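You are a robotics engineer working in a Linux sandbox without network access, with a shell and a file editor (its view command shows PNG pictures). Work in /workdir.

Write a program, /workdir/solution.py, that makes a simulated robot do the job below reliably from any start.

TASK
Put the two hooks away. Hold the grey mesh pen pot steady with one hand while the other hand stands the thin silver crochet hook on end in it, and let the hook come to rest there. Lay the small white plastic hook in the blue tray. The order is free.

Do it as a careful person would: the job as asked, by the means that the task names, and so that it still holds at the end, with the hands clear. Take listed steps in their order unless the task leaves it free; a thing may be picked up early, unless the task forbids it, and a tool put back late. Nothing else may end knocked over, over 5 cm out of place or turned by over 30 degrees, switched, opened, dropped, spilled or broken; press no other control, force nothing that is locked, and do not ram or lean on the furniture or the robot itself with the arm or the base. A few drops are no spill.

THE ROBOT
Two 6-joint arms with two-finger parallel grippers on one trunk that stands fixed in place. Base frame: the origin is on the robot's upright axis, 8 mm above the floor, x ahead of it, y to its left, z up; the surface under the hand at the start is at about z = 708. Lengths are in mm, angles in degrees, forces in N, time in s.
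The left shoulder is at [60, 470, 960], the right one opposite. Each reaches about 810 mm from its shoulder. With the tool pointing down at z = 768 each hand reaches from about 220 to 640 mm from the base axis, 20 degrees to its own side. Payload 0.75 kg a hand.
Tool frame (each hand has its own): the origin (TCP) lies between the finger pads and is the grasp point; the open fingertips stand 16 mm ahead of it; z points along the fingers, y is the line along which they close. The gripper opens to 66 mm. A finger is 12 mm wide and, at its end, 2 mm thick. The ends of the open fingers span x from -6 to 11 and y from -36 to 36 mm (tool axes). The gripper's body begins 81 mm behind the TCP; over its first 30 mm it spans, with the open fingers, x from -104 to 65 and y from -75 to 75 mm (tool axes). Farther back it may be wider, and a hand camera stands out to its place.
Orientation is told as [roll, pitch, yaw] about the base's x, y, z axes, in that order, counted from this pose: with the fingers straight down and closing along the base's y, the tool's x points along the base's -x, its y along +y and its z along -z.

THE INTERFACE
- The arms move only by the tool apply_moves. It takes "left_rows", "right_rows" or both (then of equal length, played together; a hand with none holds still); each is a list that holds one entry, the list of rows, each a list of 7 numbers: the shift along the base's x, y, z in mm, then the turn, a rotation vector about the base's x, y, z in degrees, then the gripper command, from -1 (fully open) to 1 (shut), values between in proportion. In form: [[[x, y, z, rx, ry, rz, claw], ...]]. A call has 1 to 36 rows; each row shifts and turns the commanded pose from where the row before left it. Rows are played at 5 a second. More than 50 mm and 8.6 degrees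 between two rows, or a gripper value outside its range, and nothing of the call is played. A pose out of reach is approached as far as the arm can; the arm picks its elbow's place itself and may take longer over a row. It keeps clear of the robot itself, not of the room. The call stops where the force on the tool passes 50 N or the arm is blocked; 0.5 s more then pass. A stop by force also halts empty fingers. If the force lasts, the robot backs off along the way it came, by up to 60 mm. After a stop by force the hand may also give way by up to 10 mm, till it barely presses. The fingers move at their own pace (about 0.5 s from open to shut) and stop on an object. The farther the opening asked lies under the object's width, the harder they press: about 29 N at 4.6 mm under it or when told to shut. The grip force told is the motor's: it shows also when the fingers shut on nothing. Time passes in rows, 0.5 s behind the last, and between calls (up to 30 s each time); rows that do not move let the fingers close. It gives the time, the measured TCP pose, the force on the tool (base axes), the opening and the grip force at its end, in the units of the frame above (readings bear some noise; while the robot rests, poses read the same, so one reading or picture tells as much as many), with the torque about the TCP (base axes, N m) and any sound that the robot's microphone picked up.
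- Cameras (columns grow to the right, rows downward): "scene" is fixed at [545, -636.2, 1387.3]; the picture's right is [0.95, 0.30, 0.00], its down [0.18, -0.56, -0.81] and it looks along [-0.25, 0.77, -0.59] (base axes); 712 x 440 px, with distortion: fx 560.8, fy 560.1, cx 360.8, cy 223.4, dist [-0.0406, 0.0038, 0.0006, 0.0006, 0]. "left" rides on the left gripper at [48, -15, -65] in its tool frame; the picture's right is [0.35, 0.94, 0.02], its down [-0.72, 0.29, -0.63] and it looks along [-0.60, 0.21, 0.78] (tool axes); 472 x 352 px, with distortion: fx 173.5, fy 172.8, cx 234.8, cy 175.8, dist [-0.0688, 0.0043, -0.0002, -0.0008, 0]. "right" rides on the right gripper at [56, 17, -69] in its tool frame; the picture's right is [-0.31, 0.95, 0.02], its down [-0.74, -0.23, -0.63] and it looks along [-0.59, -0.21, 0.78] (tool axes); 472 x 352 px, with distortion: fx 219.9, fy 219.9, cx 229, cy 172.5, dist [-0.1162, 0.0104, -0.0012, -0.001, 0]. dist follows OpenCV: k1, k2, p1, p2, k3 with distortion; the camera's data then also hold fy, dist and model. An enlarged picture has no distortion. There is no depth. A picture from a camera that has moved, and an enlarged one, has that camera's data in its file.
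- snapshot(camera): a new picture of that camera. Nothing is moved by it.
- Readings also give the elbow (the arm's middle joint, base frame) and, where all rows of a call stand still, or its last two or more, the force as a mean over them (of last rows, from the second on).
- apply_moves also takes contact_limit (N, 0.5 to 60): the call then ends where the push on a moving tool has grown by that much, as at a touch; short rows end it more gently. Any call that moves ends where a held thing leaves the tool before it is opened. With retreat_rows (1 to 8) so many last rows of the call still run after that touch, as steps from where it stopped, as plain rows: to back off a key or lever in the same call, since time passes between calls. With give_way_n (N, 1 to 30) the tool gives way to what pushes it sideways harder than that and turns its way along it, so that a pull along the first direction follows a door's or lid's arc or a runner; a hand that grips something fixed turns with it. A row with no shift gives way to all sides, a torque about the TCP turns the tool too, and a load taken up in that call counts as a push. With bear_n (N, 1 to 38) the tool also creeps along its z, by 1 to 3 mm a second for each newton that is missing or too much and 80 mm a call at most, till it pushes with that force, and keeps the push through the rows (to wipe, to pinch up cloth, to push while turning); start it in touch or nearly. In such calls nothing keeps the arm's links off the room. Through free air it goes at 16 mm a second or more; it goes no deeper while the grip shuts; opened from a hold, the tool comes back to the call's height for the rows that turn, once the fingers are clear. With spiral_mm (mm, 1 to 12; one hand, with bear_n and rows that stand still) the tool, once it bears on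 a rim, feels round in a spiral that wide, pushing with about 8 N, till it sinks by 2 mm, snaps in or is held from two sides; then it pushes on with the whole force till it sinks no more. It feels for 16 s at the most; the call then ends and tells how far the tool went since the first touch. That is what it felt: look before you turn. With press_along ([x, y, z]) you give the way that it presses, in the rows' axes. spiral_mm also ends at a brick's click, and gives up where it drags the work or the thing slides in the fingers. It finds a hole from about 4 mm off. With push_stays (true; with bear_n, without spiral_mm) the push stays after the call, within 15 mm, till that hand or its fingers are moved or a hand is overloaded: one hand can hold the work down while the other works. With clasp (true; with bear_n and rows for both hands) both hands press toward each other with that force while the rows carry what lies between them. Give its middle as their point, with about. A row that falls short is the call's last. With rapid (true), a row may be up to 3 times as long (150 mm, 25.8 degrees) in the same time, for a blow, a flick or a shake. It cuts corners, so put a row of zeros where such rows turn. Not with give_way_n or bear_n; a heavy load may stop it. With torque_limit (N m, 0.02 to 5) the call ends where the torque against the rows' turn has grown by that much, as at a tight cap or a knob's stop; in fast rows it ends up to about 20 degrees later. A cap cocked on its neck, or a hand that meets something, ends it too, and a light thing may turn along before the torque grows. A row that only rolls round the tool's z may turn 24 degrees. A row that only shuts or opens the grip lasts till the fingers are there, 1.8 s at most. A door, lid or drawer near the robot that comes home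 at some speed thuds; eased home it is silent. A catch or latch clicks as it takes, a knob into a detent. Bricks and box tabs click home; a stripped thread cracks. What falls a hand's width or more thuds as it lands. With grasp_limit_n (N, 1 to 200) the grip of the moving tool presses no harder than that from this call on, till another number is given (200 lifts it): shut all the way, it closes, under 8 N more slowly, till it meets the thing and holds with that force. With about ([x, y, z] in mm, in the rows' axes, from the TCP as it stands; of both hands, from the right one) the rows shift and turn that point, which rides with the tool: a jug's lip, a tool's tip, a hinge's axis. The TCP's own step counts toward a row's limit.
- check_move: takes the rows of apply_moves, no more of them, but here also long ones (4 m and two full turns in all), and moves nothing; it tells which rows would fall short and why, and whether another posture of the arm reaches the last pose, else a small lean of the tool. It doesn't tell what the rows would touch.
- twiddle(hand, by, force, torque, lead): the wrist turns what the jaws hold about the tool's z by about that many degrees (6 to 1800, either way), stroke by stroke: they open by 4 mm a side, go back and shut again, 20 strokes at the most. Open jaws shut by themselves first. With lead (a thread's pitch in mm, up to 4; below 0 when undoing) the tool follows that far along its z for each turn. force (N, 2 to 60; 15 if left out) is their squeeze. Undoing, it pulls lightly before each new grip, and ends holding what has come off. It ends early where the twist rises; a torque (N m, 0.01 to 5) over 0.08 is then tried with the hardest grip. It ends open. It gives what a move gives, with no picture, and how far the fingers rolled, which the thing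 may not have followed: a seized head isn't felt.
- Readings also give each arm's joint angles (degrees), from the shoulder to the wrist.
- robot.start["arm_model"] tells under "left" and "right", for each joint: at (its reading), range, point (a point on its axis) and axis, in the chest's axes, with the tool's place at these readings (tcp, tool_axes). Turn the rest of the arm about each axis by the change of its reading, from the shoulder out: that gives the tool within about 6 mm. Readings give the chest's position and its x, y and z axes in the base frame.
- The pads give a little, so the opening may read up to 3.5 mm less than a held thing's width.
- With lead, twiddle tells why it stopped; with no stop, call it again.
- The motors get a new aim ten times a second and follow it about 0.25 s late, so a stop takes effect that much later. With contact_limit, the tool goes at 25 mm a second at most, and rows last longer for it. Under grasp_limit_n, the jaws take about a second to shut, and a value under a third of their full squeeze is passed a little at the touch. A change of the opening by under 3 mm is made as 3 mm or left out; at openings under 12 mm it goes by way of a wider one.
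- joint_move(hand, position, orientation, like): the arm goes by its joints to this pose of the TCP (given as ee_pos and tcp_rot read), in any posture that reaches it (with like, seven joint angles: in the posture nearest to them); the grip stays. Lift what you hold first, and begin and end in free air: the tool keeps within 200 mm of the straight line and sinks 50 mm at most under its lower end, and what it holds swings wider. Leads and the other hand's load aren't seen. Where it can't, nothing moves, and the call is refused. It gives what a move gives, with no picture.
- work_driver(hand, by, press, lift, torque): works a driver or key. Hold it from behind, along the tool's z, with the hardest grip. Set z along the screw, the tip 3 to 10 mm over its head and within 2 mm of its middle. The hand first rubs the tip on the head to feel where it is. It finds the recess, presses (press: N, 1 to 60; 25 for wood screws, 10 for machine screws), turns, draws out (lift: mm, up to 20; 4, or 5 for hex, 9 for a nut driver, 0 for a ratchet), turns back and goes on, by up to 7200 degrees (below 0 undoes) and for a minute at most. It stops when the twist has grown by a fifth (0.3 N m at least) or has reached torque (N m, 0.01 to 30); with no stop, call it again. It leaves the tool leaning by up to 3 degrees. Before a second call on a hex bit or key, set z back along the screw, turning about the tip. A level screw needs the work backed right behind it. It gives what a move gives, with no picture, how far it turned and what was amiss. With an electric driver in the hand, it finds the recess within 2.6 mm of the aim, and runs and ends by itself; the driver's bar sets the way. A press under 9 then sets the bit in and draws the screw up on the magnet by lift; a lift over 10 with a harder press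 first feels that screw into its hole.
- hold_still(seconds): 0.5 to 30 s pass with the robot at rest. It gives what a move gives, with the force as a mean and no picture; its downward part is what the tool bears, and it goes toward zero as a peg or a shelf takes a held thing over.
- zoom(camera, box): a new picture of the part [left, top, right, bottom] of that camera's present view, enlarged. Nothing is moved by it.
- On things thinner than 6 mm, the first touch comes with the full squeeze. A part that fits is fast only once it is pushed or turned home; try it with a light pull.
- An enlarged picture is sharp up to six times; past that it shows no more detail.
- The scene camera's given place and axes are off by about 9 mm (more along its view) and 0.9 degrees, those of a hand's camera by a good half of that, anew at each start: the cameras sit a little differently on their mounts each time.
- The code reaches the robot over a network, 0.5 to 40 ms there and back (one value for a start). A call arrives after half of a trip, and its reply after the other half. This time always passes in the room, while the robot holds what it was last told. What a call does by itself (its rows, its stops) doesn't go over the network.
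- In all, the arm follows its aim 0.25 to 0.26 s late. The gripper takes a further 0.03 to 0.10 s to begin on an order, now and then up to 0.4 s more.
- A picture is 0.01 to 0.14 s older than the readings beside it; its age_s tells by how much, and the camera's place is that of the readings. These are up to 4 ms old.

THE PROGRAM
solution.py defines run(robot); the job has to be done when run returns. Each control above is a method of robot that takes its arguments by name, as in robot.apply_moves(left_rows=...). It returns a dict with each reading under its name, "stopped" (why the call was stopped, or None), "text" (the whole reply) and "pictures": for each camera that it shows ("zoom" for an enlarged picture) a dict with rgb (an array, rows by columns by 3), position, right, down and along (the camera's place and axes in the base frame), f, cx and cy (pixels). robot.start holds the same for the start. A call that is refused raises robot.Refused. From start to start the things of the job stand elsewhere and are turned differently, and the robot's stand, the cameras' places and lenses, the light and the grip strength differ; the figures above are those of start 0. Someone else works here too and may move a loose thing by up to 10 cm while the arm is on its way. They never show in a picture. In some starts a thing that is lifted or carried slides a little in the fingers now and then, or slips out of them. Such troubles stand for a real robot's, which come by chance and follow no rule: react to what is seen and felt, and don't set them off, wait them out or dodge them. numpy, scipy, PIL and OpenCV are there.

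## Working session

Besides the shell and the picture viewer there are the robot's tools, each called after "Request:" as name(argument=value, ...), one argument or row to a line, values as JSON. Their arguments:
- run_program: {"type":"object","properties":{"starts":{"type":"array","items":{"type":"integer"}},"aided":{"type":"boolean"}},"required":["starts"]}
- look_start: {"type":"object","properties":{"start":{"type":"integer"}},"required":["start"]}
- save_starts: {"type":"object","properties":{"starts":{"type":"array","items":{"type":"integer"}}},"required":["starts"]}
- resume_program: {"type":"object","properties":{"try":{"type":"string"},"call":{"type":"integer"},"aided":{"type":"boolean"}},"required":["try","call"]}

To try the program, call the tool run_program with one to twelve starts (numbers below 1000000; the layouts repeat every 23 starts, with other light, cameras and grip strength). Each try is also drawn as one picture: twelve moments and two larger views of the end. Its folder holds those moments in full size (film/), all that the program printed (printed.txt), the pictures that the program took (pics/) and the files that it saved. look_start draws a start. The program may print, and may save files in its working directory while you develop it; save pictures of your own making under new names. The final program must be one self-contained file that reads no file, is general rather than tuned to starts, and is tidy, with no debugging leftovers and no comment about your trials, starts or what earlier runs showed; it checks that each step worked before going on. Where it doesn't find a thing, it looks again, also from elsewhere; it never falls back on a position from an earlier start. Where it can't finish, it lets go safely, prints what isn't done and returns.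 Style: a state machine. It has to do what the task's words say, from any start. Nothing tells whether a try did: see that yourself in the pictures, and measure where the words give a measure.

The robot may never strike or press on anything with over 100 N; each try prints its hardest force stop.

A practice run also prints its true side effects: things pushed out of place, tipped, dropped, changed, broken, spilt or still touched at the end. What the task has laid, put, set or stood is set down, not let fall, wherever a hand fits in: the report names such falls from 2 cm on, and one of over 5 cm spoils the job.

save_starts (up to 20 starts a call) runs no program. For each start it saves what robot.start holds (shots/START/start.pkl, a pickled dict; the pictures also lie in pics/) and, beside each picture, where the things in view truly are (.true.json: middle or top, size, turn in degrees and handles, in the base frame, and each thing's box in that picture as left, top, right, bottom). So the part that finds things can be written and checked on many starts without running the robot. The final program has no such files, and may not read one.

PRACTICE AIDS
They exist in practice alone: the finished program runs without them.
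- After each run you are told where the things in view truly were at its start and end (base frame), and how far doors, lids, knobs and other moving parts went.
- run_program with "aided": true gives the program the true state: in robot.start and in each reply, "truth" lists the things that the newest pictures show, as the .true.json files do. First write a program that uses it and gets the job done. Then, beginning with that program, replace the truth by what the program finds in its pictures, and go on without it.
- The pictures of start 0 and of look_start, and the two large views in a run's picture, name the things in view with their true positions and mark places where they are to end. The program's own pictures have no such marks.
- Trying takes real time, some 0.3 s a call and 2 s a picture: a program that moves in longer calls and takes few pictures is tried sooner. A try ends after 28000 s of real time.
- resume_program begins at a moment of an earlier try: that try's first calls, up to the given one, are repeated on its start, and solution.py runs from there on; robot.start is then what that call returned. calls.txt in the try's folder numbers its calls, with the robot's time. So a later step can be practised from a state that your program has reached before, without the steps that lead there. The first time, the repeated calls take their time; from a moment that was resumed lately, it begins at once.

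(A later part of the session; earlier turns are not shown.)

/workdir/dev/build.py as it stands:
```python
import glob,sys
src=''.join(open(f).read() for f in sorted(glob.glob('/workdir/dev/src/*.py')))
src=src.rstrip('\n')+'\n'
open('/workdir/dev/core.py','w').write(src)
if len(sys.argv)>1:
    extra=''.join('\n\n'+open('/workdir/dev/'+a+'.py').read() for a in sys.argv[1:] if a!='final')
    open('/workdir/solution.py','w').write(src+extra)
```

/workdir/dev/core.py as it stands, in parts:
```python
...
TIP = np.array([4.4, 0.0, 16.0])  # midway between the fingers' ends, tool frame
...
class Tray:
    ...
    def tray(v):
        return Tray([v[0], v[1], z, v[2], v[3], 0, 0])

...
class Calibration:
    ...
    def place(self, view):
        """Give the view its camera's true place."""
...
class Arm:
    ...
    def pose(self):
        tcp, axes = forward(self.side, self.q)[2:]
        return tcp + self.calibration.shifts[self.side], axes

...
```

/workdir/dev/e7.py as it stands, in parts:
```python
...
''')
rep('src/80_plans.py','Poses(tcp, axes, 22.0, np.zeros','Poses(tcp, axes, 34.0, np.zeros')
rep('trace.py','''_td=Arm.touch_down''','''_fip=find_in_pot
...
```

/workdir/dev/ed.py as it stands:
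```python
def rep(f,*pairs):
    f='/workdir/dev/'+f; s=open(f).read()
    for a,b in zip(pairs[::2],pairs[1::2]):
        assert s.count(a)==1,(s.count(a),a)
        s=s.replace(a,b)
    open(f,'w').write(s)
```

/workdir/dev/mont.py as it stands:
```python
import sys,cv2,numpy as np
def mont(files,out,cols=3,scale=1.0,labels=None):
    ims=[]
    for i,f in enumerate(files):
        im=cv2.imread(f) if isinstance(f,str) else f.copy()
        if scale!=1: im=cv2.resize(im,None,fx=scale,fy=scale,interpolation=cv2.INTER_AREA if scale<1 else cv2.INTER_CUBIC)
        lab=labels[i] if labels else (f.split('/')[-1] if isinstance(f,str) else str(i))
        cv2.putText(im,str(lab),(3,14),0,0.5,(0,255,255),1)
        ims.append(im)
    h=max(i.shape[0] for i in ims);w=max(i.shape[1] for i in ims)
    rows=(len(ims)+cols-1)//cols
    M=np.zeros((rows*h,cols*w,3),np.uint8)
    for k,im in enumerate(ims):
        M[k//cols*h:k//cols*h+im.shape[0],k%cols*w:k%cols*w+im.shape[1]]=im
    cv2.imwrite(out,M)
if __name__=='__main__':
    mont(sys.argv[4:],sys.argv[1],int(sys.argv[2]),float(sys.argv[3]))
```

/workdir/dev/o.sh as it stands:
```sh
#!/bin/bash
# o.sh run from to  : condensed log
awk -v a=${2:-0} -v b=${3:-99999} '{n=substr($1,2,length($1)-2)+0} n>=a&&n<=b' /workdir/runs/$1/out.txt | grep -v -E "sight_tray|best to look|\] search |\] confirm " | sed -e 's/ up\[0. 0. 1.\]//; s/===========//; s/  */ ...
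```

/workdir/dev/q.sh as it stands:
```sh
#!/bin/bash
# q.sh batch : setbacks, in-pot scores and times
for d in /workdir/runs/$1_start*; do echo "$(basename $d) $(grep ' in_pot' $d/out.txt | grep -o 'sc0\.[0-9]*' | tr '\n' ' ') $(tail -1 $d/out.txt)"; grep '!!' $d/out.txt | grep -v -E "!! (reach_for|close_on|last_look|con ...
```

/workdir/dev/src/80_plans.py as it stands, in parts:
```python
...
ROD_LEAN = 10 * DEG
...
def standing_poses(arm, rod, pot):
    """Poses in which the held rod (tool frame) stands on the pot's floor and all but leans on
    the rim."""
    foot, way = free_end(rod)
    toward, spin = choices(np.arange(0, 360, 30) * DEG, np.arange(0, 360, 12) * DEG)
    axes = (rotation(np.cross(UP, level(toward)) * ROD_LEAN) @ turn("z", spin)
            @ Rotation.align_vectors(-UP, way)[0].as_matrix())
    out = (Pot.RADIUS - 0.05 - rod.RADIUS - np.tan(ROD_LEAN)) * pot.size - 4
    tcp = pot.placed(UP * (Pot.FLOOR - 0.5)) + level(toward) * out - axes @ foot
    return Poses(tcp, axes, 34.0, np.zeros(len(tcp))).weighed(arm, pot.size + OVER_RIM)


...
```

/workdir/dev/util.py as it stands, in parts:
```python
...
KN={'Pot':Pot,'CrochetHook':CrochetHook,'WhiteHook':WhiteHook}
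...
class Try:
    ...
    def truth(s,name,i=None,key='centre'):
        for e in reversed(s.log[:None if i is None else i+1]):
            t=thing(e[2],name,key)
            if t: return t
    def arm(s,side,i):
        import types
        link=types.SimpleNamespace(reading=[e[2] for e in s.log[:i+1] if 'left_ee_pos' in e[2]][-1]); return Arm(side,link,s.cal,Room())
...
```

Request:
resume_program(
  try="035_start1022",
  call=155,
  aided=true,
)

```text
start 1022: the program ran to its end; ended at 266 s after 6 calls; force stops 0; side effects: pot is still touched; picture: runs/041_start1022/film.png
truly, at the start (base frame, mm): pen pot middle [357.0, -121.0, 850.0], turned 108.0 degrees; crochet hook middle [499.0, 369.0, 805.0], turned -137.0 degrees; pot top [357.0, -121.0, 806.0], turned 108.0 degrees; white printed hook middle [424.0, 240.0, 817.0], turned -19.0 degrees; blue parts tray top [454.0, 98.0, 805.0], turned 27.0 degrees; blue parts tray middle [454.0, 98.0, 816.0], turned 117.0 degrees; press heater switch middle [614.0, -144.0, 838.0], turned to -12.0 degrees (shut -12.0, open 12.0); blue mounting block middle [533.0, -325.0, 813.0], turned 28.0 degrees; kitchen scale tare button middle [600.0, 223.0, 822.0], slid to -0.0 (shut 0.0, open 2.0); press handle middle [675.0, -235.0, 952.0], slid to -0.0 (shut 0.0, open 47.0); press cord middle [656.0, -51.0, 823.0]; press plug middle [659.0, 57.0, 846.0], turned -6.0 degrees
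truly, at the end (base frame, mm): pen pot middle [357.0, -123.0, 854.0], turned 110.0 degrees; crochet hook middle [483.0, 383.0, 805.0], turned 87.0 degrees; pot top [356.0, -127.0, 810.0], turned 110.0 degrees; white printed hook middle [456.0, 95.0, 821.0], turned -20.0 degrees; blue parts tray top [454.0, 98.0, 805.0], turned 27.0 degrees; blue parts tray middle [454.0, 98.0, 816.0], turned 117.0 degrees; press heater switch middle [614.0, -144.0, 838.0], turned to -12.0 degrees (shut -12.0, open 12.0); press cord middle [656.0, -51.0, 823.0]; blue mounting block middle [533.0, -325.0, 813.0], turned 28.0 degrees; press plug middle [659.0, 57.0, 846.0], turned -6.0 degrees; insert press middle [667.0, -213.0, 915.0], turned -6.0 degrees; press handle middle [675.0, -235.0, 952.0], slid to -0.0 (shut 0.0, open 47.0); kitchen scale tare button middle [600.0, 223.0, 822.0], slid to -0.0 (shut 0.0, open 2.0); dryer plug middle [753.0, 47.0, 846.0], turned -6.0 degrees
truly, parts that move: press heater switch turns from -12 (shut) to 12 (open) degrees: -12 at the start, -12 to -12 on the way, -12 at the end; kitchen scale tare button slides from 0 (shut) to 2 (open) mm: -0 at the start, -0 to -0 on the way, -0 at the end; press handle slides from 0 (shut) to 47 (open) mm: -0 at the start, -0 to -0 on the way, -0 at the end; dryer lid turns from 0 (shut) to 100 (open) degrees: -0 at the start, -0 to -0 on the way, -0 at the end; plate cleaner bottle trigger turns from 0 (shut) to 20 (open) degrees: -0 at the start, -0 to -0 on the way, -0 at the end
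y [ 0.09  0.99 -0.04] z [-0.5   0.01 -0.86]
start gap 28.1 [356.0, -119.0, 850.0] tilt 0 [361.8, -81.4, 898.3]
shut gap 3.8 [357.0, -122.0, 853.0] tilt 5 [360.6, -82.3, 893.7]
wait gap 3.8 [357.0, -122.0, 853.0] tilt 5 [360.6, -82.2, 893.7]
open gap 12.8 [358.0, -122.0, 850.0] tilt 0 [360.6, -82.2, 893.7]
shut gap 3.8 [357.0, -123.0, 854.0] tilt 6 [360.7, -82.3, 893.7]
```

```bash
cd /workdir/dev && python3 build.py final
```

```text
(no output)
```

```bash
cd /workdir/dev && python3 - <<'E'
from ed import rep
rep('src/80_plans.py','np.tan(ROD_LEAN)) * pot.size - 4\n','np.tan(ROD_LEAN)) * pot.size - 1.5\n')
E
python3 build.py devlog trace
```

```text
(no output)
```

Request:
run_program(
  starts=[1014,1019,918254,2001,59,275903,560019,61,60,2004],
  aided=true,
)

```text
start 1014: the program ran to its end; ended at 269 s after 172 calls; force stops 0; side effects: none; picture: runs/042_start1014/film.png
truly, at the start (base frame, mm): pen pot middle [411.0, -107.0, 869.0], turned 72.0 degrees; crochet hook middle [437.0, 359.0, 819.0], turned 151.0 degrees; pot top [411.0, -107.0, 820.0], turned 72.0 degrees; white printed hook middle [332.0, 411.0, 832.0], turned -7.0 degrees; blue parts tray top [406.0, 129.0, 819.0], turned -91.0 degrees; blue parts tray middle [406.0, 129.0, 830.0], turned -1.0 degrees; kitchen scale tare button middle [560.0, 259.0, 836.0], slid to -0.0 (shut 0.0, open 2.0); plate cleaner bottle trigger middle [604.0, 543.0, 1009.0], turned to -0.0 degrees (shut 0.0, open 20.0); plate cleaner bottle middle [574.0, 556.0, 936.0], turned 156.0 degrees; press heater switch middle [617.0, -64.0, 852.0], turned to -12.0 degrees (shut -12.0, open 12.0); kitchen scale middle [636.0, 338.0, 826.0], turned -77.0 degrees; press plug middle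 [624.0, 146.0, 861.0], turned 5.0 degrees; press cord middle [642.0, 37.0, 837.0]; blue mounting block middle [569.0, -265.0, 827.0], turned 37.0 degrees; press handle middle [696.0, -143.0, 969.0], slid to -0.0 (shut 0.0, open 48.0); lid middle [670.0, 511.0, 859.0], turned -45.0 degrees
truly, at the end (base frame, mm): pen pot middle [410.0, -105.0, 869.0], turned 71.0 degrees; crochet hook middle [393.0, -83.0, 884.0], turned 26.0 degrees; pot top [410.0, -105.0, 820.0], turned 71.0 degrees; white printed hook middle [407.0, 128.0, 836.0], turned -7.0 degrees; blue parts tray top [406.0, 129.0, 819.0], turned -91.0 degrees; blue parts tray middle [406.0, 129.0, 830.0], turned -1.0 degrees; kitchen scale tare button middle [560.0, 259.0, 836.0], slid to -0.0 (shut 0.0, open 2.0)
truly, parts that move: kitchen scale tare button slides from 0 (shut) to 2 (open) mm: -0 at the start, -0 to -0 on the way, -0 at the end; plate cleaner bottle trigger turns from 0 (shut) to 20 (open) degrees: -0 at the start, -0 to -0 on the way, -0 at the end; press heater switch turns from -12 (shut) to 12 (open) degrees: -12 at the start, -12 to -12 on the way, -12 at the end; press handle slides from 0 (shut) to 48 (open) mm: -0 at the start, -0 to -0 on the way, -0 at the end; dryer lid turns from 0 (shut) to 100 (open) degrees: -0 at the start, -0 to -0 on the way, -0 at the end

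start 1019: the program ran to its end; ended at 371 s after 230 calls; force stops 0; side effects: none; picture: runs/042_start1019/film.png
truly, at the start (base frame, mm): pen pot middle [459.0, -111.0, 870.0], turned -10.0 degrees; crochet hook middle [494.0, 269.0, 824.0], turned -2.0 degrees; pot top [459.0, -111.0, 825.0], turned -10.0 degrees; white printed hook middle [403.0, 166.0, 836.0], turned -56.0 degrees; blue parts tray top [486.0, 67.0, 824.0], turned 19.0 degrees; blue parts tray middle [486.0, 67.0, 836.0], turned 109.0 degrees; kitchen scale tare button middle [642.0, 177.0, 842.0], slid to -0.0 (shut 0.0, open 2.0); press heater switch middle [622.0, -171.0, 857.0], turned to -12.0 degrees (shut -12.0, open 12.0); press plug middle [670.0, 33.0, 866.0], turned -7.0 degrees
truly, at the end (base frame, mm): pen pot middle [461.0, -110.0, 870.0], turned -12.0 degrees; crochet hook middle [459.0, -85.0, 885.0], turned -152.0 degrees; pot top [461.0, -110.0, 825.0], turned -12.0 degrees; white printed hook middle [485.0, 68.0, 840.0], turned -56.0 degrees; blue parts tray top [486.0, 67.0, 824.0], turned 19.0 degrees; blue parts tray middle [486.0, 67.0, 836.0], turned 109.0 degrees
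truly, parts that move: kitchen scale tare button slides from 0 (shut) to 2 (open) mm: -0 at the start, -0 to -0 on the way, -0 at the end; press heater switch turns from -12 (shut) to 12 (open) degrees: -12 at the start, -12 to -12 on the way, -12 at the end; press handle slides from 0 (shut) to 48 (open) mm: -0 at the start, -0 to -0 on the way, -0 at the end; dryer start key slides from 0 (shut) to 2 (open) mm: -0 at the start, -0 to -0 on the way, -0 at the end; dryer lid turns from 0 (shut) to 100 (open) degrees: -0 at the start, -0 to -0 on the way, -0 at the end; dryer heat dial turns from 0 (shut) to 90 (open) degrees: 0 at the start, 0 to 0 on the way, 0 at the end; brass insert slides from 0 (shut) to 6 (open) mm: 0 at the start, 0 to 0 on the way, 0 at the end; plate cleaner bottle trigger turns from 0 (shut) to 20 (open) degrees: -0 at the start, -0 to -0 on the way, -0 at the end
Setback in STAND_CROCHET_HOOK: the left arm stopped in row 14 (left hand): the held thing left the tool; the commanded pose is now the measured one.

start 918254: the program ran to its end; ended at 349 s after 223 calls; force stops 0; side effects: none; picture: runs/042_start918254/film.png
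truly, at the start (base frame, mm): pen pot middle [410.0, -107.0, 869.0], turned 72.0 degrees; crochet hook middle [437.0, 358.0, 819.0], turned 151.0 degrees; white printed hook middle [332.0, 411.0, 832.0], turned -8.0 degrees; blue parts tray top [406.0, 129.0, 819.0], turned -91.0 degrees; plate cleaner bottle trigger middle [604.0, 543.0, 1009.0], turned to -0.0 degrees (shut 0.0, open 20.0); plate cleaner bottle middle [574.0, 556.0, 936.0], turned 156.0 degrees; blue parts tray middle [406.0, 129.0, 830.0], turned -1.0 degrees; kitchen scale tare button middle [560.0, 259.0, 836.0], slid to -0.0 (shut 0.0, open 2.0); kitchen scale middle [636.0, 337.0, 826.0], turned -77.0 degrees; lid middle [670.0, 511.0, 859.0], turned -45.0 degrees; bed glue pot middle [670.0, 511.0, 839.0], turned -45.0 degrees; press plug middle [624.0, 146.0, 861.0], turned 5.0 degrees; press heater switch middle [617.0, -64.0, 852.0], turned to -12.0 degrees (shut -12.0, open 12.0); press cord middle [642.0, 37.0, 837.0]; white printed plaque middle [546.0, 739.0, 822.0], turned -19.0 degrees; blue misprinted cube middle [728.0, 590.0, 824.0], turned 63.0 degrees
truly, at the end (base frame, mm): pen pot middle [412.0, -105.0, 869.0], turned 73.0 degrees; crochet hook middle [399.0, -82.0, 884.0], turned -86.0 degrees; pot top [412.0, -105.0, 820.0], turned 73.0 degrees; white printed hook middle [406.0, 128.0, 836.0], turned -7.0 degrees; blue parts tray top [406.0, 129.0, 819.0], turned -91.0 degrees; blue parts tray middle [406.0, 129.0, 830.0], turned -1.0 degrees; kitchen scale tare button middle [560.0, 259.0, 836.0], slid to -0.0 (shut 0.0, open 2.0); plate cleaner bottle middle [574.0, 556.0, 936.0], turned 156.0 degrees; blue mounting block middle [568.0, -265.0, 827.0], turned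 37.0 degrees; plate cleaner bottle trigger middle [604.0, 543.0, 1009.0], turned to -0.0 degrees (shut 0.0, open 20.0)
truly, parts that move: plate cleaner bottle trigger turns from 0 (shut) to 20 (open) degrees: -0 at the start, -0 to -0 on the way, -0 at the end; kitchen scale tare button slides from 0 (shut) to 2 (open) mm: -0 at the start, -0 to -0 on the way, -0 at the end; press heater switch turns from -12 (shut) to 12 (open) degrees: -12 at the start, -12 to -12 on the way, -12 at the end; press handle slides from 0 (shut) to 48 (open) mm: -0 at the start, -0 to -0 on the way, -0 at the end; dryer lid turns from 0 (shut) to 100 (open) degrees: -0 at the start, -0 to -0 on the way, -0 at the end
Setback in STAND_CROCHET_HOOK: the left arm stopped in row 7 (left hand): the held thing left the tool; the commanded pose is now the measured one.

start 2001: the program ran to its end; ended at 275 s after 177 calls; force stops 0; side effects: none; picture: runs/042_start2001/film.png
truly, at the start (base frame, mm): pen pot middle [298.0, -66.0, 758.0], turned -126.0 degrees; crochet hook middle [622.0, 141.0, 710.0], turned -93.0 degrees; pot top [298.0, -66.0, 712.0], turned -126.0 degrees; white printed hook middle [523.0, 180.0, 723.0], turned 51.0 degrees; blue parts tray top [450.0, 9.0, 710.0], turned 156.0 degrees; blue parts tray middle [450.0, 9.0, 720.0], turned -114.0 degrees; press handle middle [461.0, -350.0, 842.0], slid to -0.0 (shut 0.0, open 42.0); kitchen scale tare button middle [651.0, 12.0, 726.0], slid to -0.0 (shut 0.0, open 2.0); plate cleaner bottle trigger middle [819.0, 123.0, 877.0], turned to -0.0 degrees (shut 0.0, open 20.0); plate cleaner bottle middle [806.0, 149.0, 814.0], turned 117.0 degrees; press plug middle [598.0, -127.0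, 747.0], turned -41.0 degrees
truly, at the end (base frame, mm): pen pot middle [297.0, -67.0, 758.0], turned -126.0 degrees; crochet hook middle [287.0, -44.0, 772.0], turned -29.0 degrees; pot top [297.0, -67.0, 712.0], turned -126.0 degrees; white printed hook middle [453.0, 8.0, 727.0], turned 51.0 degrees; blue parts tray top [450.0, 9.0, 710.0], turned 156.0 degrees; dryer start key middle [319.0, -423.0, 747.0], slid to -0.0 (shut 0.0, open 1.0); dryer heat dial middle [239.0, -516.0, 757.0], turned to 0.0 degrees (shut 0.0, open 90.0); blue mounting block middle [346.0, -375.0, 717.0], turned -41.0 degrees; press handle middle [461.0, -350.0, 842.0], slid to -0.0 (shut 0.0, open 42.0); spool dryer middle [335.0, -528.0, 743.0], turned -41.0 degrees; dryer lid middle [358.0, -542.0, 783.0], turned to -0.0 degrees (shut 0.0, open 100.0); press heater switch middle [462.0, -252.0, 739.0], turned to -12.0 degrees (shut -12.0, open 12.0); grey filament spool middle [361.0, -545.0, 736.0], turned -121.0 degrees; insert press middle [466.0, -330.0, 809.0], turned -41.0 degrees; purple mounting block middle [485.0, -471.0, 717.0], turned -41.0 degrees; filament guide tube middle [356.0, -704.0, 911.0]
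truly, parts that move: press handle slides from 0 (shut) to 42 (open) mm: -0 at the start, -0 to -0 on the way, -0 at the end; kitchen scale tare button slides from 0 (shut) to 2 (open) mm: -0 at the start, -0 to -0 on the way, -0 at the end; plate cleaner bottle trigger turns from 0 (shut) to 20 (open) degrees: -0 at the start, -0 to -0 on the way, -0 at the end; dryer start key slides from 0 (shut) to 1 (open) mm: -0 at the start, -0 to -0 on the way, -0 at the end; dryer heat dial turns from 0 (shut) to 90 (open) degrees: 0 at the start, 0 to 0 on the way, 0 at the end; dryer lid turns from 0 (shut) to 100 (open) degrees: -0 at the start, -0 to -0 on the way, -0 at the end; light strip switch turns from -12 (shut) to 12 (open) degrees: 12 at the start, 12 to 12 on the way, 12 at the end; heat key slides from 0 (shut) to 1 (open) mm: -0 at the start, -0 to -0 on the way, -0 at the end
Setback in PICK_WHITE_HOOK: the white hook is no longer under the hand.

start 59: the program ran to its end; ended at 281 s after 163 calls; force stops 0; side effects: none; picture: runs/042_start59/film.png
truly, at the start (base frame, mm): pen pot middle [474.0, -14.0, 862.0], turned 85.0 degrees; crochet hook middle [350.0, 365.0, 811.0], turned 139.0 degrees; pot top [474.0, -14.0, 813.0], turned 85.0 degrees; white printed hook middle [266.0, 181.0, 825.0], turned -23.0 degrees; blue parts tray top [417.0, 186.0, 811.0], turned 168.0 degrees; blue parts tray middle [417.0, 186.0, 822.0], turned -102.0 degrees; kitchen scale tare button middle [535.0, 264.0, 828.0], slid to -0.0 (shut 0.0, open 2.0); plate cleaner bottle middle [520.0, 532.0, 927.0], turned -117.0 degrees; dryer heat dial middle [605.0, -446.0, 863.0], turned to 0.0 degrees (shut 0.0, open 90.0); heat key middle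 [680.0, -594.0, 865.0], slid to -0.0 (shut 0.0, open 2.0); light strip switch middle [679.0, -567.0, 867.0], turned to 12.0 degrees (shut -12.0, open 12.0); home key middle [682.0, -621.0, 865.0], slid to -0.0 (shut 0.0, open 2.0); stop key middle [684.0, -647.0, 865.0], slid to -0.0 (shut 0.0, open 2.0); press plug middle [581.0, 148.0, 853.0], turned 4.0 degrees; model dial middle [704.0, -583.0, 874.0], turned to 0.0 degrees (shut 0.0, open 90.0); kitchen scale middle [618.0, 333.0, 818.0], turned -83.0 degrees
truly, at the end (base frame, mm): pen pot middle [472.0, -13.0, 862.0], turned 90.0 degrees; crochet hook middle [482.0, 13.0, 877.0], turned -83.0 degrees; pot top [472.0, -13.0, 813.0], turned 90.0 degrees; white printed hook middle [417.0, 185.0, 829.0], turned -23.0 degrees; blue parts tray top [417.0, 186.0, 811.0], turned 168.0 degrees; blue parts tray middle [417.0, 186.0, 822.0], turned -102.0 degrees; kitchen scale tare button middle [535.0, 264.0, 828.0], slid to -0.0 (shut 0.0, open 2.0); plate cleaner bottle middle [520.0, 532.0, 927.0], turned -117.0 degrees; dryer start key middle [595.0, -309.0, 853.0], slid to -0.0 (shut 0.0, open 2.0); brass insert middle [578.0, -249.0, 832.0], slid to 0.0 (shut 0.0, open 5.0); blue mounting block middle [578.0, -249.0, 819.0], turned 4.0 degrees; dryer heat dial middle [605.0, -446.0, 863.0], turned to 0.0 degrees (shut 0.0, open 90.0)
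truly, parts that move: kitchen scale tare button slides from 0 (shut) to 2 (open) mm: -0 at the start, -0 to -0 on the way, -0 at the end; dryer heat dial turns from 0 (shut) to 90 (open) degrees: 0 at the start, 0 to 0 on the way, 0 at the end; heat key slides from 0 (shut) to 2 (open) mm: -0 at the start, -0 to -0 on the way, -0 at the end; light strip switch turns from -12 (shut) to 12 (open) degrees: 12 at the start, 12 to 12 on the way, 12 at the end; home key slides from 0 (shut) to 2 (open) mm: -0 at the start, -0 to -0 on the way, -0 at the end; stop key slides from 0 (shut) to 2 (open) mm: -0 at the start, -0 to -0 on the way, -0 at the end; model dial turns from 0 (shut) to 90 (open) degrees: 0 at the start, 0 to 0 on the way, 0 at the end; press handle slides from 0 (shut) to 47 (open) mm: -0 at the start, -0 to -0 on the way, -0 at the end

start 275903: the program ran to its end; ended at 375 s after 244 calls; force stops 0; side effects: none; picture: runs/042_start275903/film.png
truly, at the start (base frame, mm): pen pot middle [241.0, 41.0, 769.0], turned 117.0 degrees; crochet hook middle [377.0, 397.0, 727.0], turned 85.0 degrees; pot top [241.0, 41.0, 728.0], turned 117.0 degrees; white printed hook middle [372.0, 279.0, 738.0], turned -165.0 degrees; blue parts tray top [387.0, 144.0, 727.0], turned 109.0 degrees; press heater switch middle [495.0, -17.0, 757.0], turned to -12.0 degrees (shut -12.0, open 12.0); press handle middle [557.0, -96.0, 862.0], slid to -0.0 (shut 0.0, open 43.0); blue parts tray middle [387.0, 144.0, 737.0], turned -161.0 degrees; press cord middle [527.0, 71.0, 744.0]; blue mounting block middle [421.0, -171.0, 734.0], turned 44.0 degrees; insert press middle [548.0, -77.0, 828.0], turned -2.0 degrees; press plug middle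 [523.0, 171.0, 765.0], turned -2.0 degrees; plate cleaner bottle trigger middle [509.0, 498.0, 899.0], turned to -0.0 degrees (shut 0.0, open 20.0); dryer plug middle [610.0, 168.0, 765.0], turned -2.0 degrees; plate cleaner bottle middle [480.0, 506.0, 833.0], turned 165.0 degrees; kitchen scale tare button middle [472.0, 302.0, 743.0], slid to -0.0 (shut 0.0, open 2.0)
truly, at the end (base frame, mm): pen pot middle [241.0, 40.0, 769.0], turned 117.0 degrees; crochet hook middle [239.0, 41.0, 774.0], turned 115.0 degrees; pot top [241.0, 40.0, 728.0], turned 117.0 degrees; white printed hook middle [390.0, 142.0, 742.0], turned -144.0 degrees; blue parts tray top [387.0, 144.0, 727.0], turned 109.0 degrees; blue parts tray middle [387.0, 144.0, 737.0], turned -161.0 degrees; kitchen scale tare button middle [472.0, 302.0, 743.0], slid to -0.0 (shut 0.0, open 2.0); blue mounting block middle [421.0, -171.0, 734.0], turned 44.0 degrees; plate cleaner bottle trigger middle [509.0, 498.0, 899.0], turned to -0.0 degrees (shut 0.0, open 20.0); plate cleaner bottle middle [480.0, 506.0, 833.0], turned 165.0 degrees; press plug middle [523.0, 171.0, 765.0], turned -2.0 degrees; spool dryer middle [572.0, -319.0, 761.0], turned -2.0 degrees; light strip switch middle [542.0, -489.0, 779.0], turned to 12.0 degrees (shut -12.0, open 12.0); kitchen scale middle [564.0, 338.0, 733.0], turned -101.0 degrees; dryer lid middle [598.0, -315.0, 801.0], turned to -0.0 degrees (shut 0.0, open 100.0); heat key middle [540.0, -513.0, 776.0], slid to -0.0 (shut 0.0, open 1.0)
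truly, parts that move: press heater switch turns from -12 (shut) to 12 (open) degrees: -12 at the start, -12 to -12 on the way, -12 at the end; press handle slides from 0 (shut) to 43 (open) mm: -0 at the start, -0 to -0 on the way, -0 at the end; plate cleaner bottle trigger turns from 0 (shut) to 20 (open) degrees: -0 at the start, -0 to -0 on the way, -0 at the end; kitchen scale tare button slides from 0 (shut) to 2 (open) mm: -0 at the start, -0 to -0 on the way, -0 at the end; dryer start key slides from 0 (shut) to 1 (open) mm: -0 at the start, -0 to -0 on the way, -0 at the end; dryer lid turns from 0 (shut) to 100 (open) degrees: -0 at the start, -0 to -0 on the way, -0 at the end; dryer heat dial turns from 0 (shut) to 90 (open) degrees: 0 at the start, 0 to 0 on the way, 0 at the end; light strip switch turns from -12 (shut) to 12 (open) degrees: 12 at the start, 12 to 12 on the way, 12 at the end
Setback in PICK_WHITE_HOOK: the white hook is no longer under the hand.
Setback in STAND_CROCHET_HOOK: the left arm stopped in row 11 (left hand): the held thing left the tool; the commanded pose is now the measured one.

start 560019: the program ran to its end; ended at 276 s after 169 calls; force stops 0; side effects: none; picture: runs/042_start560019/film.png
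truly, at the start (base frame, mm): pen pot middle [396.0, 74.0, 777.0], turned 70.0 degrees; crochet hook middle [324.0, 347.0, 731.0], turned -81.0 degrees; pot top [396.0, 74.0, 733.0], turned 70.0 degrees; white printed hook middle [321.0, 238.0, 744.0], turned -17.0 degrees; blue parts tray top [423.0, 244.0, 733.0], turned -101.0 degrees; press handle middle [590.0, -29.0, 867.0], slid to -0.0 (shut 0.0, open 43.0); press heater switch middle [522.0, 47.0, 762.0], turned to -12.0 degrees (shut -12.0, open 12.0); brass insert middle [466.0, -129.0, 750.0], slid to 0.0 (shut 0.0, open 5.0); blue mounting block middle [466.0, -129.0, 739.0], turned -2.0 degrees; insert press middle [579.0, -9.0, 833.0], turned 2.0 degrees; plate cleaner bottle trigger middle [484.0, 589.0, 904.0], turned to -0.0 degrees (shut 0.0, open 20.0); press cord middle [549.0, 138.0, 748.0]; dryer start key middle [533.0, -183.0, 770.0], slid to -0.0 (shut 0.0, open 1.0); blue parts tray middle [423.0, 244.0, 743.0], turned -11.0 degrees; press plug middle [538.0, 237.0, 770.0], turned 2.0 degrees; plate cleaner bottle middle [454.0, 587.0, 838.0], turned -178.0 degrees
truly, at the end (base frame, mm): pen pot middle [392.0, 72.0, 777.0], turned 75.0 degrees; crochet hook middle [419.0, 72.0, 793.0], turned 162.0 degrees; pot top [392.0, 72.0, 733.0], turned 75.0 degrees; white printed hook middle [420.0, 243.0, 749.0], turned -17.0 degrees; blue parts tray top [423.0, 244.0, 733.0], turned -101.0 degrees; blue parts tray middle [423.0, 244.0, 743.0], turned -11.0 degrees; kitchen scale tare button middle [485.0, 365.0, 747.0], slid to -0.0 (shut 0.0, open 2.0); plate cleaner bottle middle [454.0, 587.0, 838.0], turned -178.0 degrees; plate cleaner bottle trigger middle [484.0, 589.0, 904.0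], turned to -0.0 degrees (shut 0.0, open 20.0); dryer heat dial middle [537.0, -309.0, 779.0], turned to 0.0 degrees (shut 0.0, open 90.0); press plug middle [538.0, 237.0, 770.0], turned 2.0 degrees; brass insert middle [466.0, -129.0, 750.0], slid to 0.0 (shut 0.0, open 5.0); blue mounting block middle [466.0, -129.0, 739.0], turned -2.0 degrees; dryer start key middle [533.0, -183.0, 770.0], slid to -0.0 (shut 0.0, open 1.0); kitchen scale middle [575.0, 406.0, 738.0], turned -98.0 degrees
truly, parts that move: press handle slides from 0 (shut) to 43 (open) mm: -0 at the start, -0 to -0 on the way, -0 at the end; press heater switch turns from -12 (shut) to 12 (open) degrees: -12 at the start, -12 to -12 on the way, -12 at the end; brass insert slides from 0 (shut) to 5 (open) mm: 0 at the start, 0 to 0 on the way, 0 at the end; plate cleaner bottle trigger turns from 0 (shut) to 20 (open) degrees: -0 at the start, -0 to -0 on the way, -0 at the end; dryer start key slides from 0 (shut) to 1 (open) mm: -0 at the start, -0 to -0 on the way, -0 at the end; kitchen scale tare button slides from 0 (shut) to 2 (open) mm: -0 at the start, -0 to -0 on the way, -0 at the end; dryer lid turns from 0 (shut) to 100 (open) degrees: -0 at the start, -0 to -0 on the way, -0 at the end; dryer heat dial turns from 0 (shut) to 90 (open) degrees: 0 at the start, 0 to 0 on the way, 0 at the end

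start 61: the program ran to its end; ended at 411 s after 261 calls; force stops 0; side effects: none; picture: runs/042_start61/film.png
truly, at the start (base frame, mm): pen pot middle [396.0, 74.0, 777.0], turned 70.0 degrees; crochet hook middle [324.0, 347.0, 731.0], turned -81.0 degrees; pot top [396.0, 74.0, 733.0], turned 70.0 degrees; white printed hook middle [321.0, 238.0, 744.0], turned -17.0 degrees; blue parts tray top [423.0, 244.0, 733.0], turned -101.0 degrees; plate cleaner bottle middle [454.0, 587.0, 838.0], turned -178.0 degrees; kitchen scale tare button middle [485.0, 365.0, 747.0], slid to -0.0 (shut 0.0, open 2.0); press heater switch middle [522.0, 47.0, 762.0], turned to -12.0 degrees (shut -12.0, open 12.0); press handle middle [590.0, -29.0, 867.0], slid to -0.0 (shut 0.0, open 43.0); blue mounting block middle [466.0, -129.0, 739.0], turned -2.0 degrees; blue parts tray middle [423.0, 244.0, 743.0], turned -11.0 degrees; kitchen scale middle [575.0, 406.0, 738.0], turned -98.0 degrees; lid middle [594.0, 570.0, 763.0], turned -73.0 degrees; press plug middle [538.0, 237.0, 770.0], turned 2.0 degrees; press cord middle [549.0, 138.0, 748.0]; insert press middle [579.0, -9.0, 833.0], turned 2.0 degrees
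truly, at the end (base frame, mm): pen pot middle [398.0, 75.0, 777.0], turned 70.0 degrees; crochet hook middle [405.0, 61.0, 788.0], turned 166.0 degrees; pot top [398.0, 75.0, 733.0], turned 70.0 degrees; white printed hook middle [423.0, 243.0, 749.0], turned -137.0 degrees; blue parts tray top [424.0, 244.0, 733.0], turned -101.0 degrees; blue parts tray middle [424.0, 244.0, 743.0], turned -11.0 degrees; kitchen scale tare button middle [485.0, 365.0, 747.0], slid to -0.0 (shut 0.0, open 2.0); blue mounting block middle [466.0, -129.0, 739.0], turned -2.0 degrees; dryer heat dial middle [537.0, -309.0, 779.0], turned to 0.0 degrees (shut 0.0, open 90.0); dryer start key middle [533.0, -183.0, 770.0], slid to -0.0 (shut 0.0, open 1.0); press plug middle [538.0, 237.0, 770.0], turned 2.0 degrees; plate cleaner bottle trigger middle [484.0, 589.0, 904.0], turned to -0.0 degrees (shut 0.0, open 20.0); plate cleaner bottle middle [454.0, 587.0, 838.0], turned -178.0 degrees; spool dryer middle [618.0, -251.0, 765.0], turned 2.0 degrees; press handle middle [590.0, -29.0, 867.0], slid to -0.0 (shut 0.0, open 43.0); kitchen scale middle [575.0, 406.0, 738.0], turned -98.0 degrees
truly, parts that move: kitchen scale tare button slides from 0 (shut) to 2 (open) mm: -0 at the start, -0 to -0 on the way, -0 at the end; press heater switch turns from -12 (shut) to 12 (open) degrees: -12 at the start, -12 to -12 on the way, -12 at the end; press handle slides from 0 (shut) to 43 (open) mm: -0 at the start, -0 to -0 on the way, -0 at the end; dryer start key slides from 0 (shut) to 1 (open) mm: -0 at the start, -0 to -0 on the way, -0 at the end; dryer heat dial turns from 0 (shut) to 90 (open) degrees: 0 at the start, 0 to 0 on the way, 0 at the end; dryer lid turns from 0 (shut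) to 100 (open) degrees: -0 at the start, -0 to -0 on the way, -0 at the end; light strip switch turns from -12 (shut) to 12 (open) degrees: 12 at the start, 12 to 12 on the way, 12 at the end; brass insert slides from 0 (shut) to 5 (open) mm: 0 at the start, 0 to 0 on the way, 0 at the end
Setback in PICK_WHITE_HOOK: the white hook is no longer under the hand.
Setback in STAND_CROCHET_HOOK: the left arm stopped in row 11 (left hand): the held thing left the tool; the commanded pose is now the measured one.

start 60: the program ran to its end; ended at 268 s after 165 calls; force stops 0; side effects: none; picture: runs/042_start60/film.png
truly, at the start (base frame, mm): pen pot middle [462.0, -26.0, 856.0], turned 111.0 degrees; crochet hook middle [432.0, 442.0, 808.0], turned -107.0 degrees; pot top [462.0, -26.0, 809.0], turned 111.0 degrees; white printed hook middle [342.0, 319.0, 821.0], turned -178.0 degrees; blue parts tray top [520.0, 177.0, 808.0], turned 20.0 degrees; plate cleaner bottle trigger middle [583.0, 501.0, 994.0], turned to -0.0 degrees (shut 0.0, open 20.0); plate cleaner bottle middle [554.0, 516.0, 923.0], turned 152.0 degrees; kitchen scale tare button middle [591.0, 298.0, 825.0], slid to -0.0 (shut 0.0, open 2.0); blue parts tray middle [520.0, 177.0, 820.0], turned 110.0 degrees; dryer heat dial middle [687.0, -418.0, 860.0], turned to 0.0 degrees (shut 0.0, open 90.0); heat key middle [764.0, -564.0, 862.0], slid to -0.0 (shut 0.0, open 2.0); home key middle [767.0, -591.0, 862.0], slid to -0.0 (shut 0.0, open 2.0); light strip switch middle [763.0, -538.0, 864.0], turned to 12.0 degrees (shut -12.0, open 12.0); print key middle [771.0, -643.0, 861.0], slid to -0.0 (shut 0.0, open 2.0); press plug middle [651.0, 171.0, 849.0],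 turned 5.0 degrees; model dial middle [788.0, -552.0, 871.0], turned to 0.0 degrees (shut 0.0, open 90.0)
truly, at the end (base frame, mm): pen pot middle [462.0, -22.0, 856.0], turned 105.0 degrees; crochet hook middle [435.0, -24.0, 870.0], turned 6.0 degrees; pot top [462.0, -22.0, 809.0], turned 105.0 degrees; white printed hook middle [521.0, 176.0, 825.0], turned 169.0 degrees; blue parts tray top [520.0, 177.0, 808.0], turned 20.0 degrees; plate cleaner bottle middle [554.0, 516.0, 923.0], turned 152.0 degrees; plate cleaner bottle trigger middle [583.0, 501.0, 994.0], turned to -0.0 degrees (shut 0.0, open 20.0); blue parts tray middle [520.0, 177.0, 820.0], turned 110.0 degrees; kitchen scale tare button middle [591.0, 298.0, 825.0], slid to -0.0 (shut 0.0, open 2.0)
truly, parts that move: plate cleaner bottle trigger turns from 0 (shut) to 20 (open) degrees: -0 at the start, -0 to -0 on the way, -0 at the end; kitchen scale tare button slides from 0 (shut) to 2 (open) mm: -0 at the start, -0 to -0 on the way, -0 at the end; dryer heat dial turns from 0 (shut) to 90 (open) degrees: 0 at the start, 0 to 0 on the way, 0 at the end; heat key slides from 0 (shut) to 2 (open) mm: -0 at the start, -0 to -0 on the way, -0 at the end; home key slides from 0 (shut) to 2 (open) mm: -0 at the start, -0 to -0 on the way, -0 at the end; light strip switch turns from -12 (shut) to 12 (open) degrees: 12 at the start, 12 to 12 on the way, 12 at the end; print key slides from 0 (shut) to 2 (open) mm: -0 at the start, -0 to -0 on the way, -0 at the end; model dial turns from 0 (shut) to 90 (open) degrees: 0 at the start, 0 to 0 on the way, 0 at the end

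start 2004: the program ran to its end; ended at 335 s after 229 calls; force stops 0; side effects: none; picture: runs/042_start2004/film.png
truly, at the start (base frame, mm): pen pot middle [369.0, -120.0, 873.0], turned 8.0 degrees; crochet hook middle [350.0, 376.0, 821.0], turned -61.0 degrees; pot top [369.0, -120.0, 822.0], turned 8.0 degrees; white printed hook middle [337.0, 157.0, 835.0], turned 132.0 degrees; blue parts tray top [476.0, 144.0, 822.0], turned -165.0 degrees; blue parts tray middle [475.0, 144.0, 833.0], turned -75.0 degrees; press heater switch middle [586.0, -77.0, 854.0], turned to -12.0 degrees (shut -12.0, open 12.0); kitchen scale tare button middle [542.0, 268.0, 838.0], slid to -0.0 (shut 0.0, open 2.0); press cord middle [611.0, 24.0, 839.0]; press plug middle [595.0, 133.0, 863.0], turned 4.0 degrees; press handle middle [664.0, -157.0, 970.0], slid to -0.0 (shut 0.0, open 48.0); plate cleaner bottle middle [556.0, 556.0, 938.0], turned -168.0 degrees; insert press middle [652.0, -137.0, 933.0], turned 4.0 degrees; kitchen scale middle [629.0, 334.0, 828.0], turned -86.0 degrees; blue mounting block middle [591.0, -270.0, 829.0], turned 4.0 degrees
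truly, at the end (base frame, mm): pen pot middle [367.0, -117.0, 873.0], turned 7.0 degrees; crochet hook middle [355.0, -91.0, 889.0], turned -106.0 degrees; pot top [367.0, -117.0, 822.0], turned 7.0 degrees; white printed hook middle [475.0, 143.0, 840.0], turned 132.0 degrees; blue parts tray top [476.0, 144.0, 822.0], turned -165.0 degrees; blue parts tray middle [476.0, 144.0, 833.0], turned -75.0 degrees; kitchen scale tare button middle [542.0, 268.0, 838.0], slid to -0.0 (shut 0.0, open 2.0); plate cleaner bottle middle [556.0, 556.0, 938.0], turned -168.0 degrees; dryer start key middle [608.0, -330.0, 863.0], slid to -0.0 (shut 0.0, open 2.0); blue mounting block middle [591.0, -270.0, 829.0], turned 4.0 degrees
truly, parts that move: press heater switch turns from -12 (shut) to 12 (open) degrees: -12 at the start, -12 to -12 on the way, -12 at the end; kitchen scale tare button slides from 0 (shut) to 2 (open) mm: -0 at the start, -0 to -0 on the way, -0 at the end; press handle slides from 0 (shut) to 48 (open) mm: -0 at the start, -0 to -0 on the way, -0 at the end; dryer lid turns from 0 (shut) to 100 (open) degrees: -0 at the start, -0 to -0 on the way, -0 at the end; dryer start key slides from 0 (shut) to 2 (open) mm: -0 at the start, -0 to -0 on the way, -0 at the end; dryer heat dial turns from 0 (shut) to 90 (open) degrees: 0 at the start, 0 to 0 on the way, 0 at the end; brass insert slides from 0 (shut) to 6 (open) mm: 0 at the start, 0 to 0 on the way, 0 at the end
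Setback in STAND_CROCHET_HOOK: the left arm stopped in row 1 (left hand): the held thing left the tool; the commanded pose is now the measured one.
```

```bash
cd /workdir/dev && python3 build.py final && ./q.sh 042 && python3 t37.py 042 | cut -d'|' -f1,2,6,7 | sed 's/ lean.*//' && python3 t38.py 042 | grep -E "^(pick|stand|lay)"
```

```text
042_start1014 sc0.64  [172] real 383 cpu 47 rss 231
042_start1019 sc0.63  [230] real 540 cpu 74 rss 277
[130] !! stand_crochet_hook -> Setback the left arm stopped in row 14 (left hand): the held thing left the tool; the commanded pose is now the measured one
042_start2001 sc0.63  [177] real 412 cpu 60 rss 224
[67] !! pick_white_hook -> Setback the white hook is no longer under the hand
042_start2004 sc0.56  [229] real 487 cpu 64 rss 232
[140] !! stand_crochet_hook -> Setback the left arm stopped in row 1 (left hand): the held thing left the tool; the commanded pose is now the measured one
042_start275903 sc0.33 sc0.59  [244] real 533 cpu 70 rss 215
[71] !! pick_white_hook -> Setback the white hook is no longer under the hand
[152] !! stand_crochet_hook -> Setback the left arm stopped in row 11 (left hand): the held thing left the tool; the commanded pose is now the measured one
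042_start560019 sc0.67  [169] real 388 cpu 45 rss 210
042_start59 sc0.70  [163] real 394 cpu 47 rss 221
042_start60 sc0.45  [165] real 394 cpu 53 rss 220
042_start61 sc0.59  [261] real 651 cpu 153 rss 383
[67] !! pick_white_hook -> Setback the white hook is no longer under the hand
[166] !! stand_crochet_hook -> Setback the left arm stopped in row 11 (left hand): the held thing left the tool; the commanded pose is now the measured one
042_start918254 sc0.59  [223] real 498 cpu 66 rss 231
[126] !! stand_crochet_hook -> Setback the left arm stopped in row 7 (left hand): the held thing left the tool; the commanded pose is now the measured one
 1014 l y.u 0.5 z.u -0.8 believed  26  -4 | true  25  -4 | push   0   0 | end  28   2
 1019 l y.u 0.1 z.u -1.0 believed  25  -1 | true  21   1 | push   0   0 | end  25   1
 2001 l y.u 0.7 z.u -0.7 believed  24   1 | true  22  -1 | push   0   0 | end  25  -2
 2004 l y.u 0.4 z.u -0.9 believed  26   1 | true  23   4 | push  -0  -1 | end  29  -0
275903 l y.u 0.9 z.u -0.5 believed  25  -5 | true  25   0 | push   0   0 | end  10 -17
560019 l y.u 0.9 z.u -0.4 believed  27  -5 | true  27  -3 | push  -0  -1 | end  27  -3
   59 l y.u 0.8 z.u -0.7 believed  25   3 | true  23  -1 | push   0   0 | end  28   5
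   60 l y.u 1.0 z.u -0.2 believed  27   2 | true  25   4 | push   0   0 | end  26   4
918254 l y.u 0.6 z.u -0.8 believed  26  -0 | true  25   1 | push   0   0 | end  26  -0
pick 14 off pct [-4.6 -2.6 -1.2  0.3  0.9] press [ 0.7  4.8 10.5 12.2 12.7]
stand 9 off pct [-5.1 -2.9  1.4  7.4 11.5] press [1.2 2.2 2.7 4.1 5.8]
lay 10 off pct [-0.1  0.9  1.4  4.7  6.4] press [ 2.5  4.4  7.   9.1 10.6]
```

```bash
cd /workdir/dev && cat > t41.py <<'E'
from util import *
for d in sorted(sum((glob.glob(f'/workdir/runs/{g}_*') for g in sys.argv[1:]),[])):
    if not os.path.exists(d+'/log.pkl'): continue
    r=Try(d)
    for i,e in enumerate(r.log):
        if 'left the tool' in str(e[2].get('stopped')):
            c,k=[(j,k) for j,t,k in r.notes if t=='close_on' and j<i][-1]; name=KN[k['args'][0]['kind']].NAME
            name='white printed hook' if 'white' in name else name
            T=lambda j,n=name:np.array(r.truth(n,j)['centre']); tcp,ax=r.arm('left',i).pose; g=r.arm('left',c).pose[1]
            print(d.split('/')[-1],name[:5],f'call+{i-c} dt {e[2]["time"]-r.log[c][2]["time"]:.1f} gap',r.log[c][2]['left_finger_gap'],r.log[c+1][2]['left_finger_gap'],f'lean {np.degrees(np.arccos(-g[2,2])):.0f}->{np.degrees(np.arccos(-ax[2,2])):.0f} tip up {(tcp+ax@TIP)[2]-r.cal.tray.place[2]:.0f} moved {np.linalg.norm((tcp-r.arm("left",c).pose[0])[:2]):.0f} landed',T(i+4)-T(c),'from pot',np.round(np.linalg.norm((T(i+4)-T(i,'pen pot'))[:2])))
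E
python3 t41.py 023 024 025 026 029 030 042; ./o.sh 042_start61 150 185 170
```

```text
025_start51 croch call+1 dt 2.2 gap 3.6 0.0 lean 24->24 tip up 29 moved 2 landed [ 3. -1.  0.] from pot 487.0
030_start2007 croch call+1 dt 2.3 gap 4.2 0.0 lean 24->24 tip up 32 moved 3 landed [-12.   7.  -1.] from pot 474.0
042_start1019 croch call+2 dt 7.4 gap 3.6 3.6 lean 12->41 tip up 108 moved 118 landed [  78. -137.    0.] from pot 268.0
042_start2004 croch call+2 dt 5.0 gap 4.5 5.8 lean 24->23 tip up 33 moved 3 landed [-14.   5.   0.] from pot 508.0
042_start275903 croch call+2 dt 7.1 gap 3.2 3.2 lean 24->27 tip up 77 moved 125 landed [-71. -70.   2.] from pot 294.0
042_start61 croch call+7 dt 16.1 gap 3.6 3.6 lean 12->79 tip up 155 moved 295 landed [  82. -283.   57.] from pot 17.0
042_start918254 croch call+2 dt 6.1 gap 4.3 4.3 lean 24->18 tip up 41 moved 34 landed [-50.  -6.   0.] from pot 458.0
[158] touch_down True off [-1.9 0.4 -1.2] steps [ 8.9 1.8 2.6 3.1 2.3 3.1 1.6 0.1 -0. ] F [ 6.2 5.9 5.6 5.8 6.5 6.4 9.3 18.6 14.9]
[159] close_on 200 -> None gap 3.6 at [361.8 378.9 745.9]
[160] pick_crochet_hook -> State.STAND_CROCHET_HOOK t=268.9
[160] best to stand the crochet hook in the pot -> <pose [430.9 89.2 838.3] z[-0.1 -1. -0.2] gap34 cost2.0> 
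[165] peek above rod err [ 1.2 2.8 -1.8] [850.0, 974.0] pot [398.0, 76.0, 778.0] 70.0 0 gap 3.6
[166] !! stand_crochet_hook -> Setback the left arm stopped in row 11 (left hand): the held thing left the tool; the commanded pose is now the measured one
[175] recover -> State.SURVEY t=298.7
[179] follow_tray scene -> True [425.3 246.1 730.1] L118.5 err [ 1.3 2.1 -0.2]
[180] examine scene 15 -> <pen pot [394.7 79.7 778.8] yaw0 s97.4 sc0.66 err [-3.3 4.7 1.8]> 
[181] examine scene 15 -> <white hook [426.7 245.4 744.7] yaw-137 s97.4 sc0.52 err [ 3.7 2.4 -4.3]> 
[182] examine scene 15 -> <crochet hook [336.9 353.3 732.4] yaw165 s97.4 sc0.12 err [-68.1 292.3 -55.6]> 
```

```bash
cd /workdir/dev && cat > probe5.py <<'E'
import numpy as np
def run(robot):
    last={}
    def show(r):
        for t in r.get('truth') or []:
            if 'centre' in t: last[t['name']]=t
        a,p=last.get('crochet hook'),last.get('pen pot')
        print('gap',r['left_finger_gap'],'off',np.array(a['centre'])-p['centre'],'foot',a['foot_top_z'][0],'yaw',a['yaw'],a['tilt'],'in hand',np.round(np.array(a['centre'])-r['left_ee_pos']),'pot',p['centre'][:2])
    for k in range(9): show(robot.apply_moves(left_rows=[[[0,0,-6.5 if k else 0,0,0,0,1]]*2]))
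E
cp probe5.py ../solution.py
```

```text
(no output)
```

Request:
resume_program(
  try="042_start61",
  call=165,
  aided=true,
)

```text
start 61: the program ran to its end; ended at 289 s after 9 calls; force stops 0; side effects: crochet hook is still touched; pot is still touched; picture: runs/043_start61/film.png
truly, at the start (base frame, mm): pen pot middle [396.0, 74.0, 777.0], turned 70.0 degrees; crochet hook middle [324.0, 347.0, 731.0], turned -81.0 degrees; pot top [396.0, 74.0, 733.0], turned 70.0 degrees; white printed hook middle [321.0, 238.0, 744.0], turned -17.0 degrees; blue parts tray top [423.0, 244.0, 733.0], turned -101.0 degrees; plate cleaner bottle middle [454.0, 587.0, 838.0], turned -178.0 degrees; kitchen scale tare button middle [485.0, 365.0, 747.0], slid to -0.0 (shut 0.0, open 2.0); press heater switch middle [522.0, 47.0, 762.0], turned to -12.0 degrees (shut -12.0, open 12.0); press handle middle [590.0, -29.0, 867.0], slid to -0.0 (shut 0.0, open 43.0); blue mounting block middle [466.0, -129.0, 739.0], turned -2.0 degrees; blue parts tray middle [423.0, 244.0, 743.0], turned -11.0 degrees; kitchen scale middle [575.0, 406.0, 738.0], turned -98.0 degrees; lid middle [594.0, 570.0, 763.0], turned -73.0 degrees; press plug middle [538.0, 237.0, 770.0], turned 2.0 degrees; press cord middle [549.0, 138.0, 748.0]; insert press middle [579.0, -9.0, 833.0], turned 2.0 degrees
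truly, at the end (base frame, mm): pen pot middle [398.0, 76.0, 778.0], turned 70.0 degrees; crochet hook middle [421.0, 74.0, 824.0], turned 168.0 degrees; pot top [398.0, 76.0, 733.0], turned 70.0 degrees; white printed hook middle [423.0, 243.0, 749.0], turned -137.0 degrees; blue parts tray top [424.0, 244.0, 733.0], turned -101.0 degrees; press heater switch middle [522.0, 47.0, 762.0], turned to -12.0 degrees (shut -12.0, open 12.0); press cord middle [549.0, 138.0, 748.0]; press handle middle [590.0, -29.0, 867.0], slid to -0.0 (shut 0.0, open 43.0); brass insert middle [466.0, -129.0, 750.0], slid to 0.0 (shut 0.0, open 5.0); blue mounting block middle [466.0, -129.0, 739.0], turned -2.0 degrees; blue parts tray middle [424.0, 244.0, 743.0], turned -11.0 degrees; press plug middle [538.0, 237.0, 770.0], turned 2.0 degrees; insert press middle [579.0, -9.0, 833.0], turned 2.0 degrees; dryer plug middle [626.0, 239.0, 770.0], turned 2.0 degrees; dryer start key middle [533.0, -183.0, 770.0], slid to -0.0 (shut 0.0, open 1.0); kitchen scale tare button middle [485.0, 365.0, 747.0], slid to -0.0 (shut 0.0, open 2.0)
truly, parts that move: kitchen scale tare button slides from 0 (shut) to 2 (open) mm: -0 at the start, -0 to -0 on the way, -0 at the end; press heater switch turns from -12 (shut) to 12 (open) degrees: -12 at the start, -12 to -12 on the way, -12 at the end; press handle slides from 0 (shut) to 43 (open) mm: -0 at the start, -0 to -0 on the way, -0 at the end; dryer start key slides from 0 (shut) to 1 (open) mm: -0 at the start, -0 to -0 on the way, -0 at the end; dryer heat dial turns from 0 (shut) to 90 (open) degrees: 0 at the start, 0 to 0 on the way, 0 at the end; dryer lid turns from 0 (shut) to 100 (open) degrees: -0 at the start, -0 to -0 on the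 way, -0 at the end; light strip switch turns from -12 (shut) to 12 (open) degrees: 12 at the start, 12 to 12 on the way, 12 at the end; toy robot's right arm turns from 0 (shut) to 70 (open) degrees: -0 at the start, -0 to -0 on the way, -0 at the end
gap 3.6 off [ 22.  -3. 134.] foot 850.0 yaw 172.0 91 in hand [ -4. -11. -40.] pot [398.0, 76.0]
gap 3.6 off [ 23.  -4. 134.] foot 850.0 yaw 172.0 92 in hand [ -4. -12. -40.] pot [398.0, 76.0]
gap 3.6 off [ 23.  -3. 127.] foot 843.0 yaw 172.0 92 in hand [ -3. -12. -40.] pot [398.0, 76.0]
gap 3.6 off [ 24.  -3. 113.] foot 829.0 yaw 172.0 92 in hand [ -2. -11. -40.] pot [398.0, 76.0]
gap 3.6 off [ 25.  -4. 102.] foot 817.0 yaw 172.0 92 in hand [ -2. -12. -40.] pot [398.0, 76.0]
gap 3.6 off [24. -3. 87.] foot 803.0 yaw 169.0 92 in hand [ -2. -12. -41.] pot [398.0, 76.0]
gap 3.6 off [25. -3. 74.] foot 790.0 yaw 168.0 92 in hand [ -1. -12. -41.] pot [398.0, 76.0]
gap 3.6 off [24. -2. 60.] foot 776.0 yaw 168.0 92 in hand [ -2. -11. -40.] pot [398.0, 76.0]
gap 3.6 off [23. -2. 46.] foot 761.0 yaw 168.0 92 in hand [ -2. -12. -40.] pot [398.0, 76.0]
```

```bash
cd /workdir/dev && python3 build.py final
```

```text
(no output)
```

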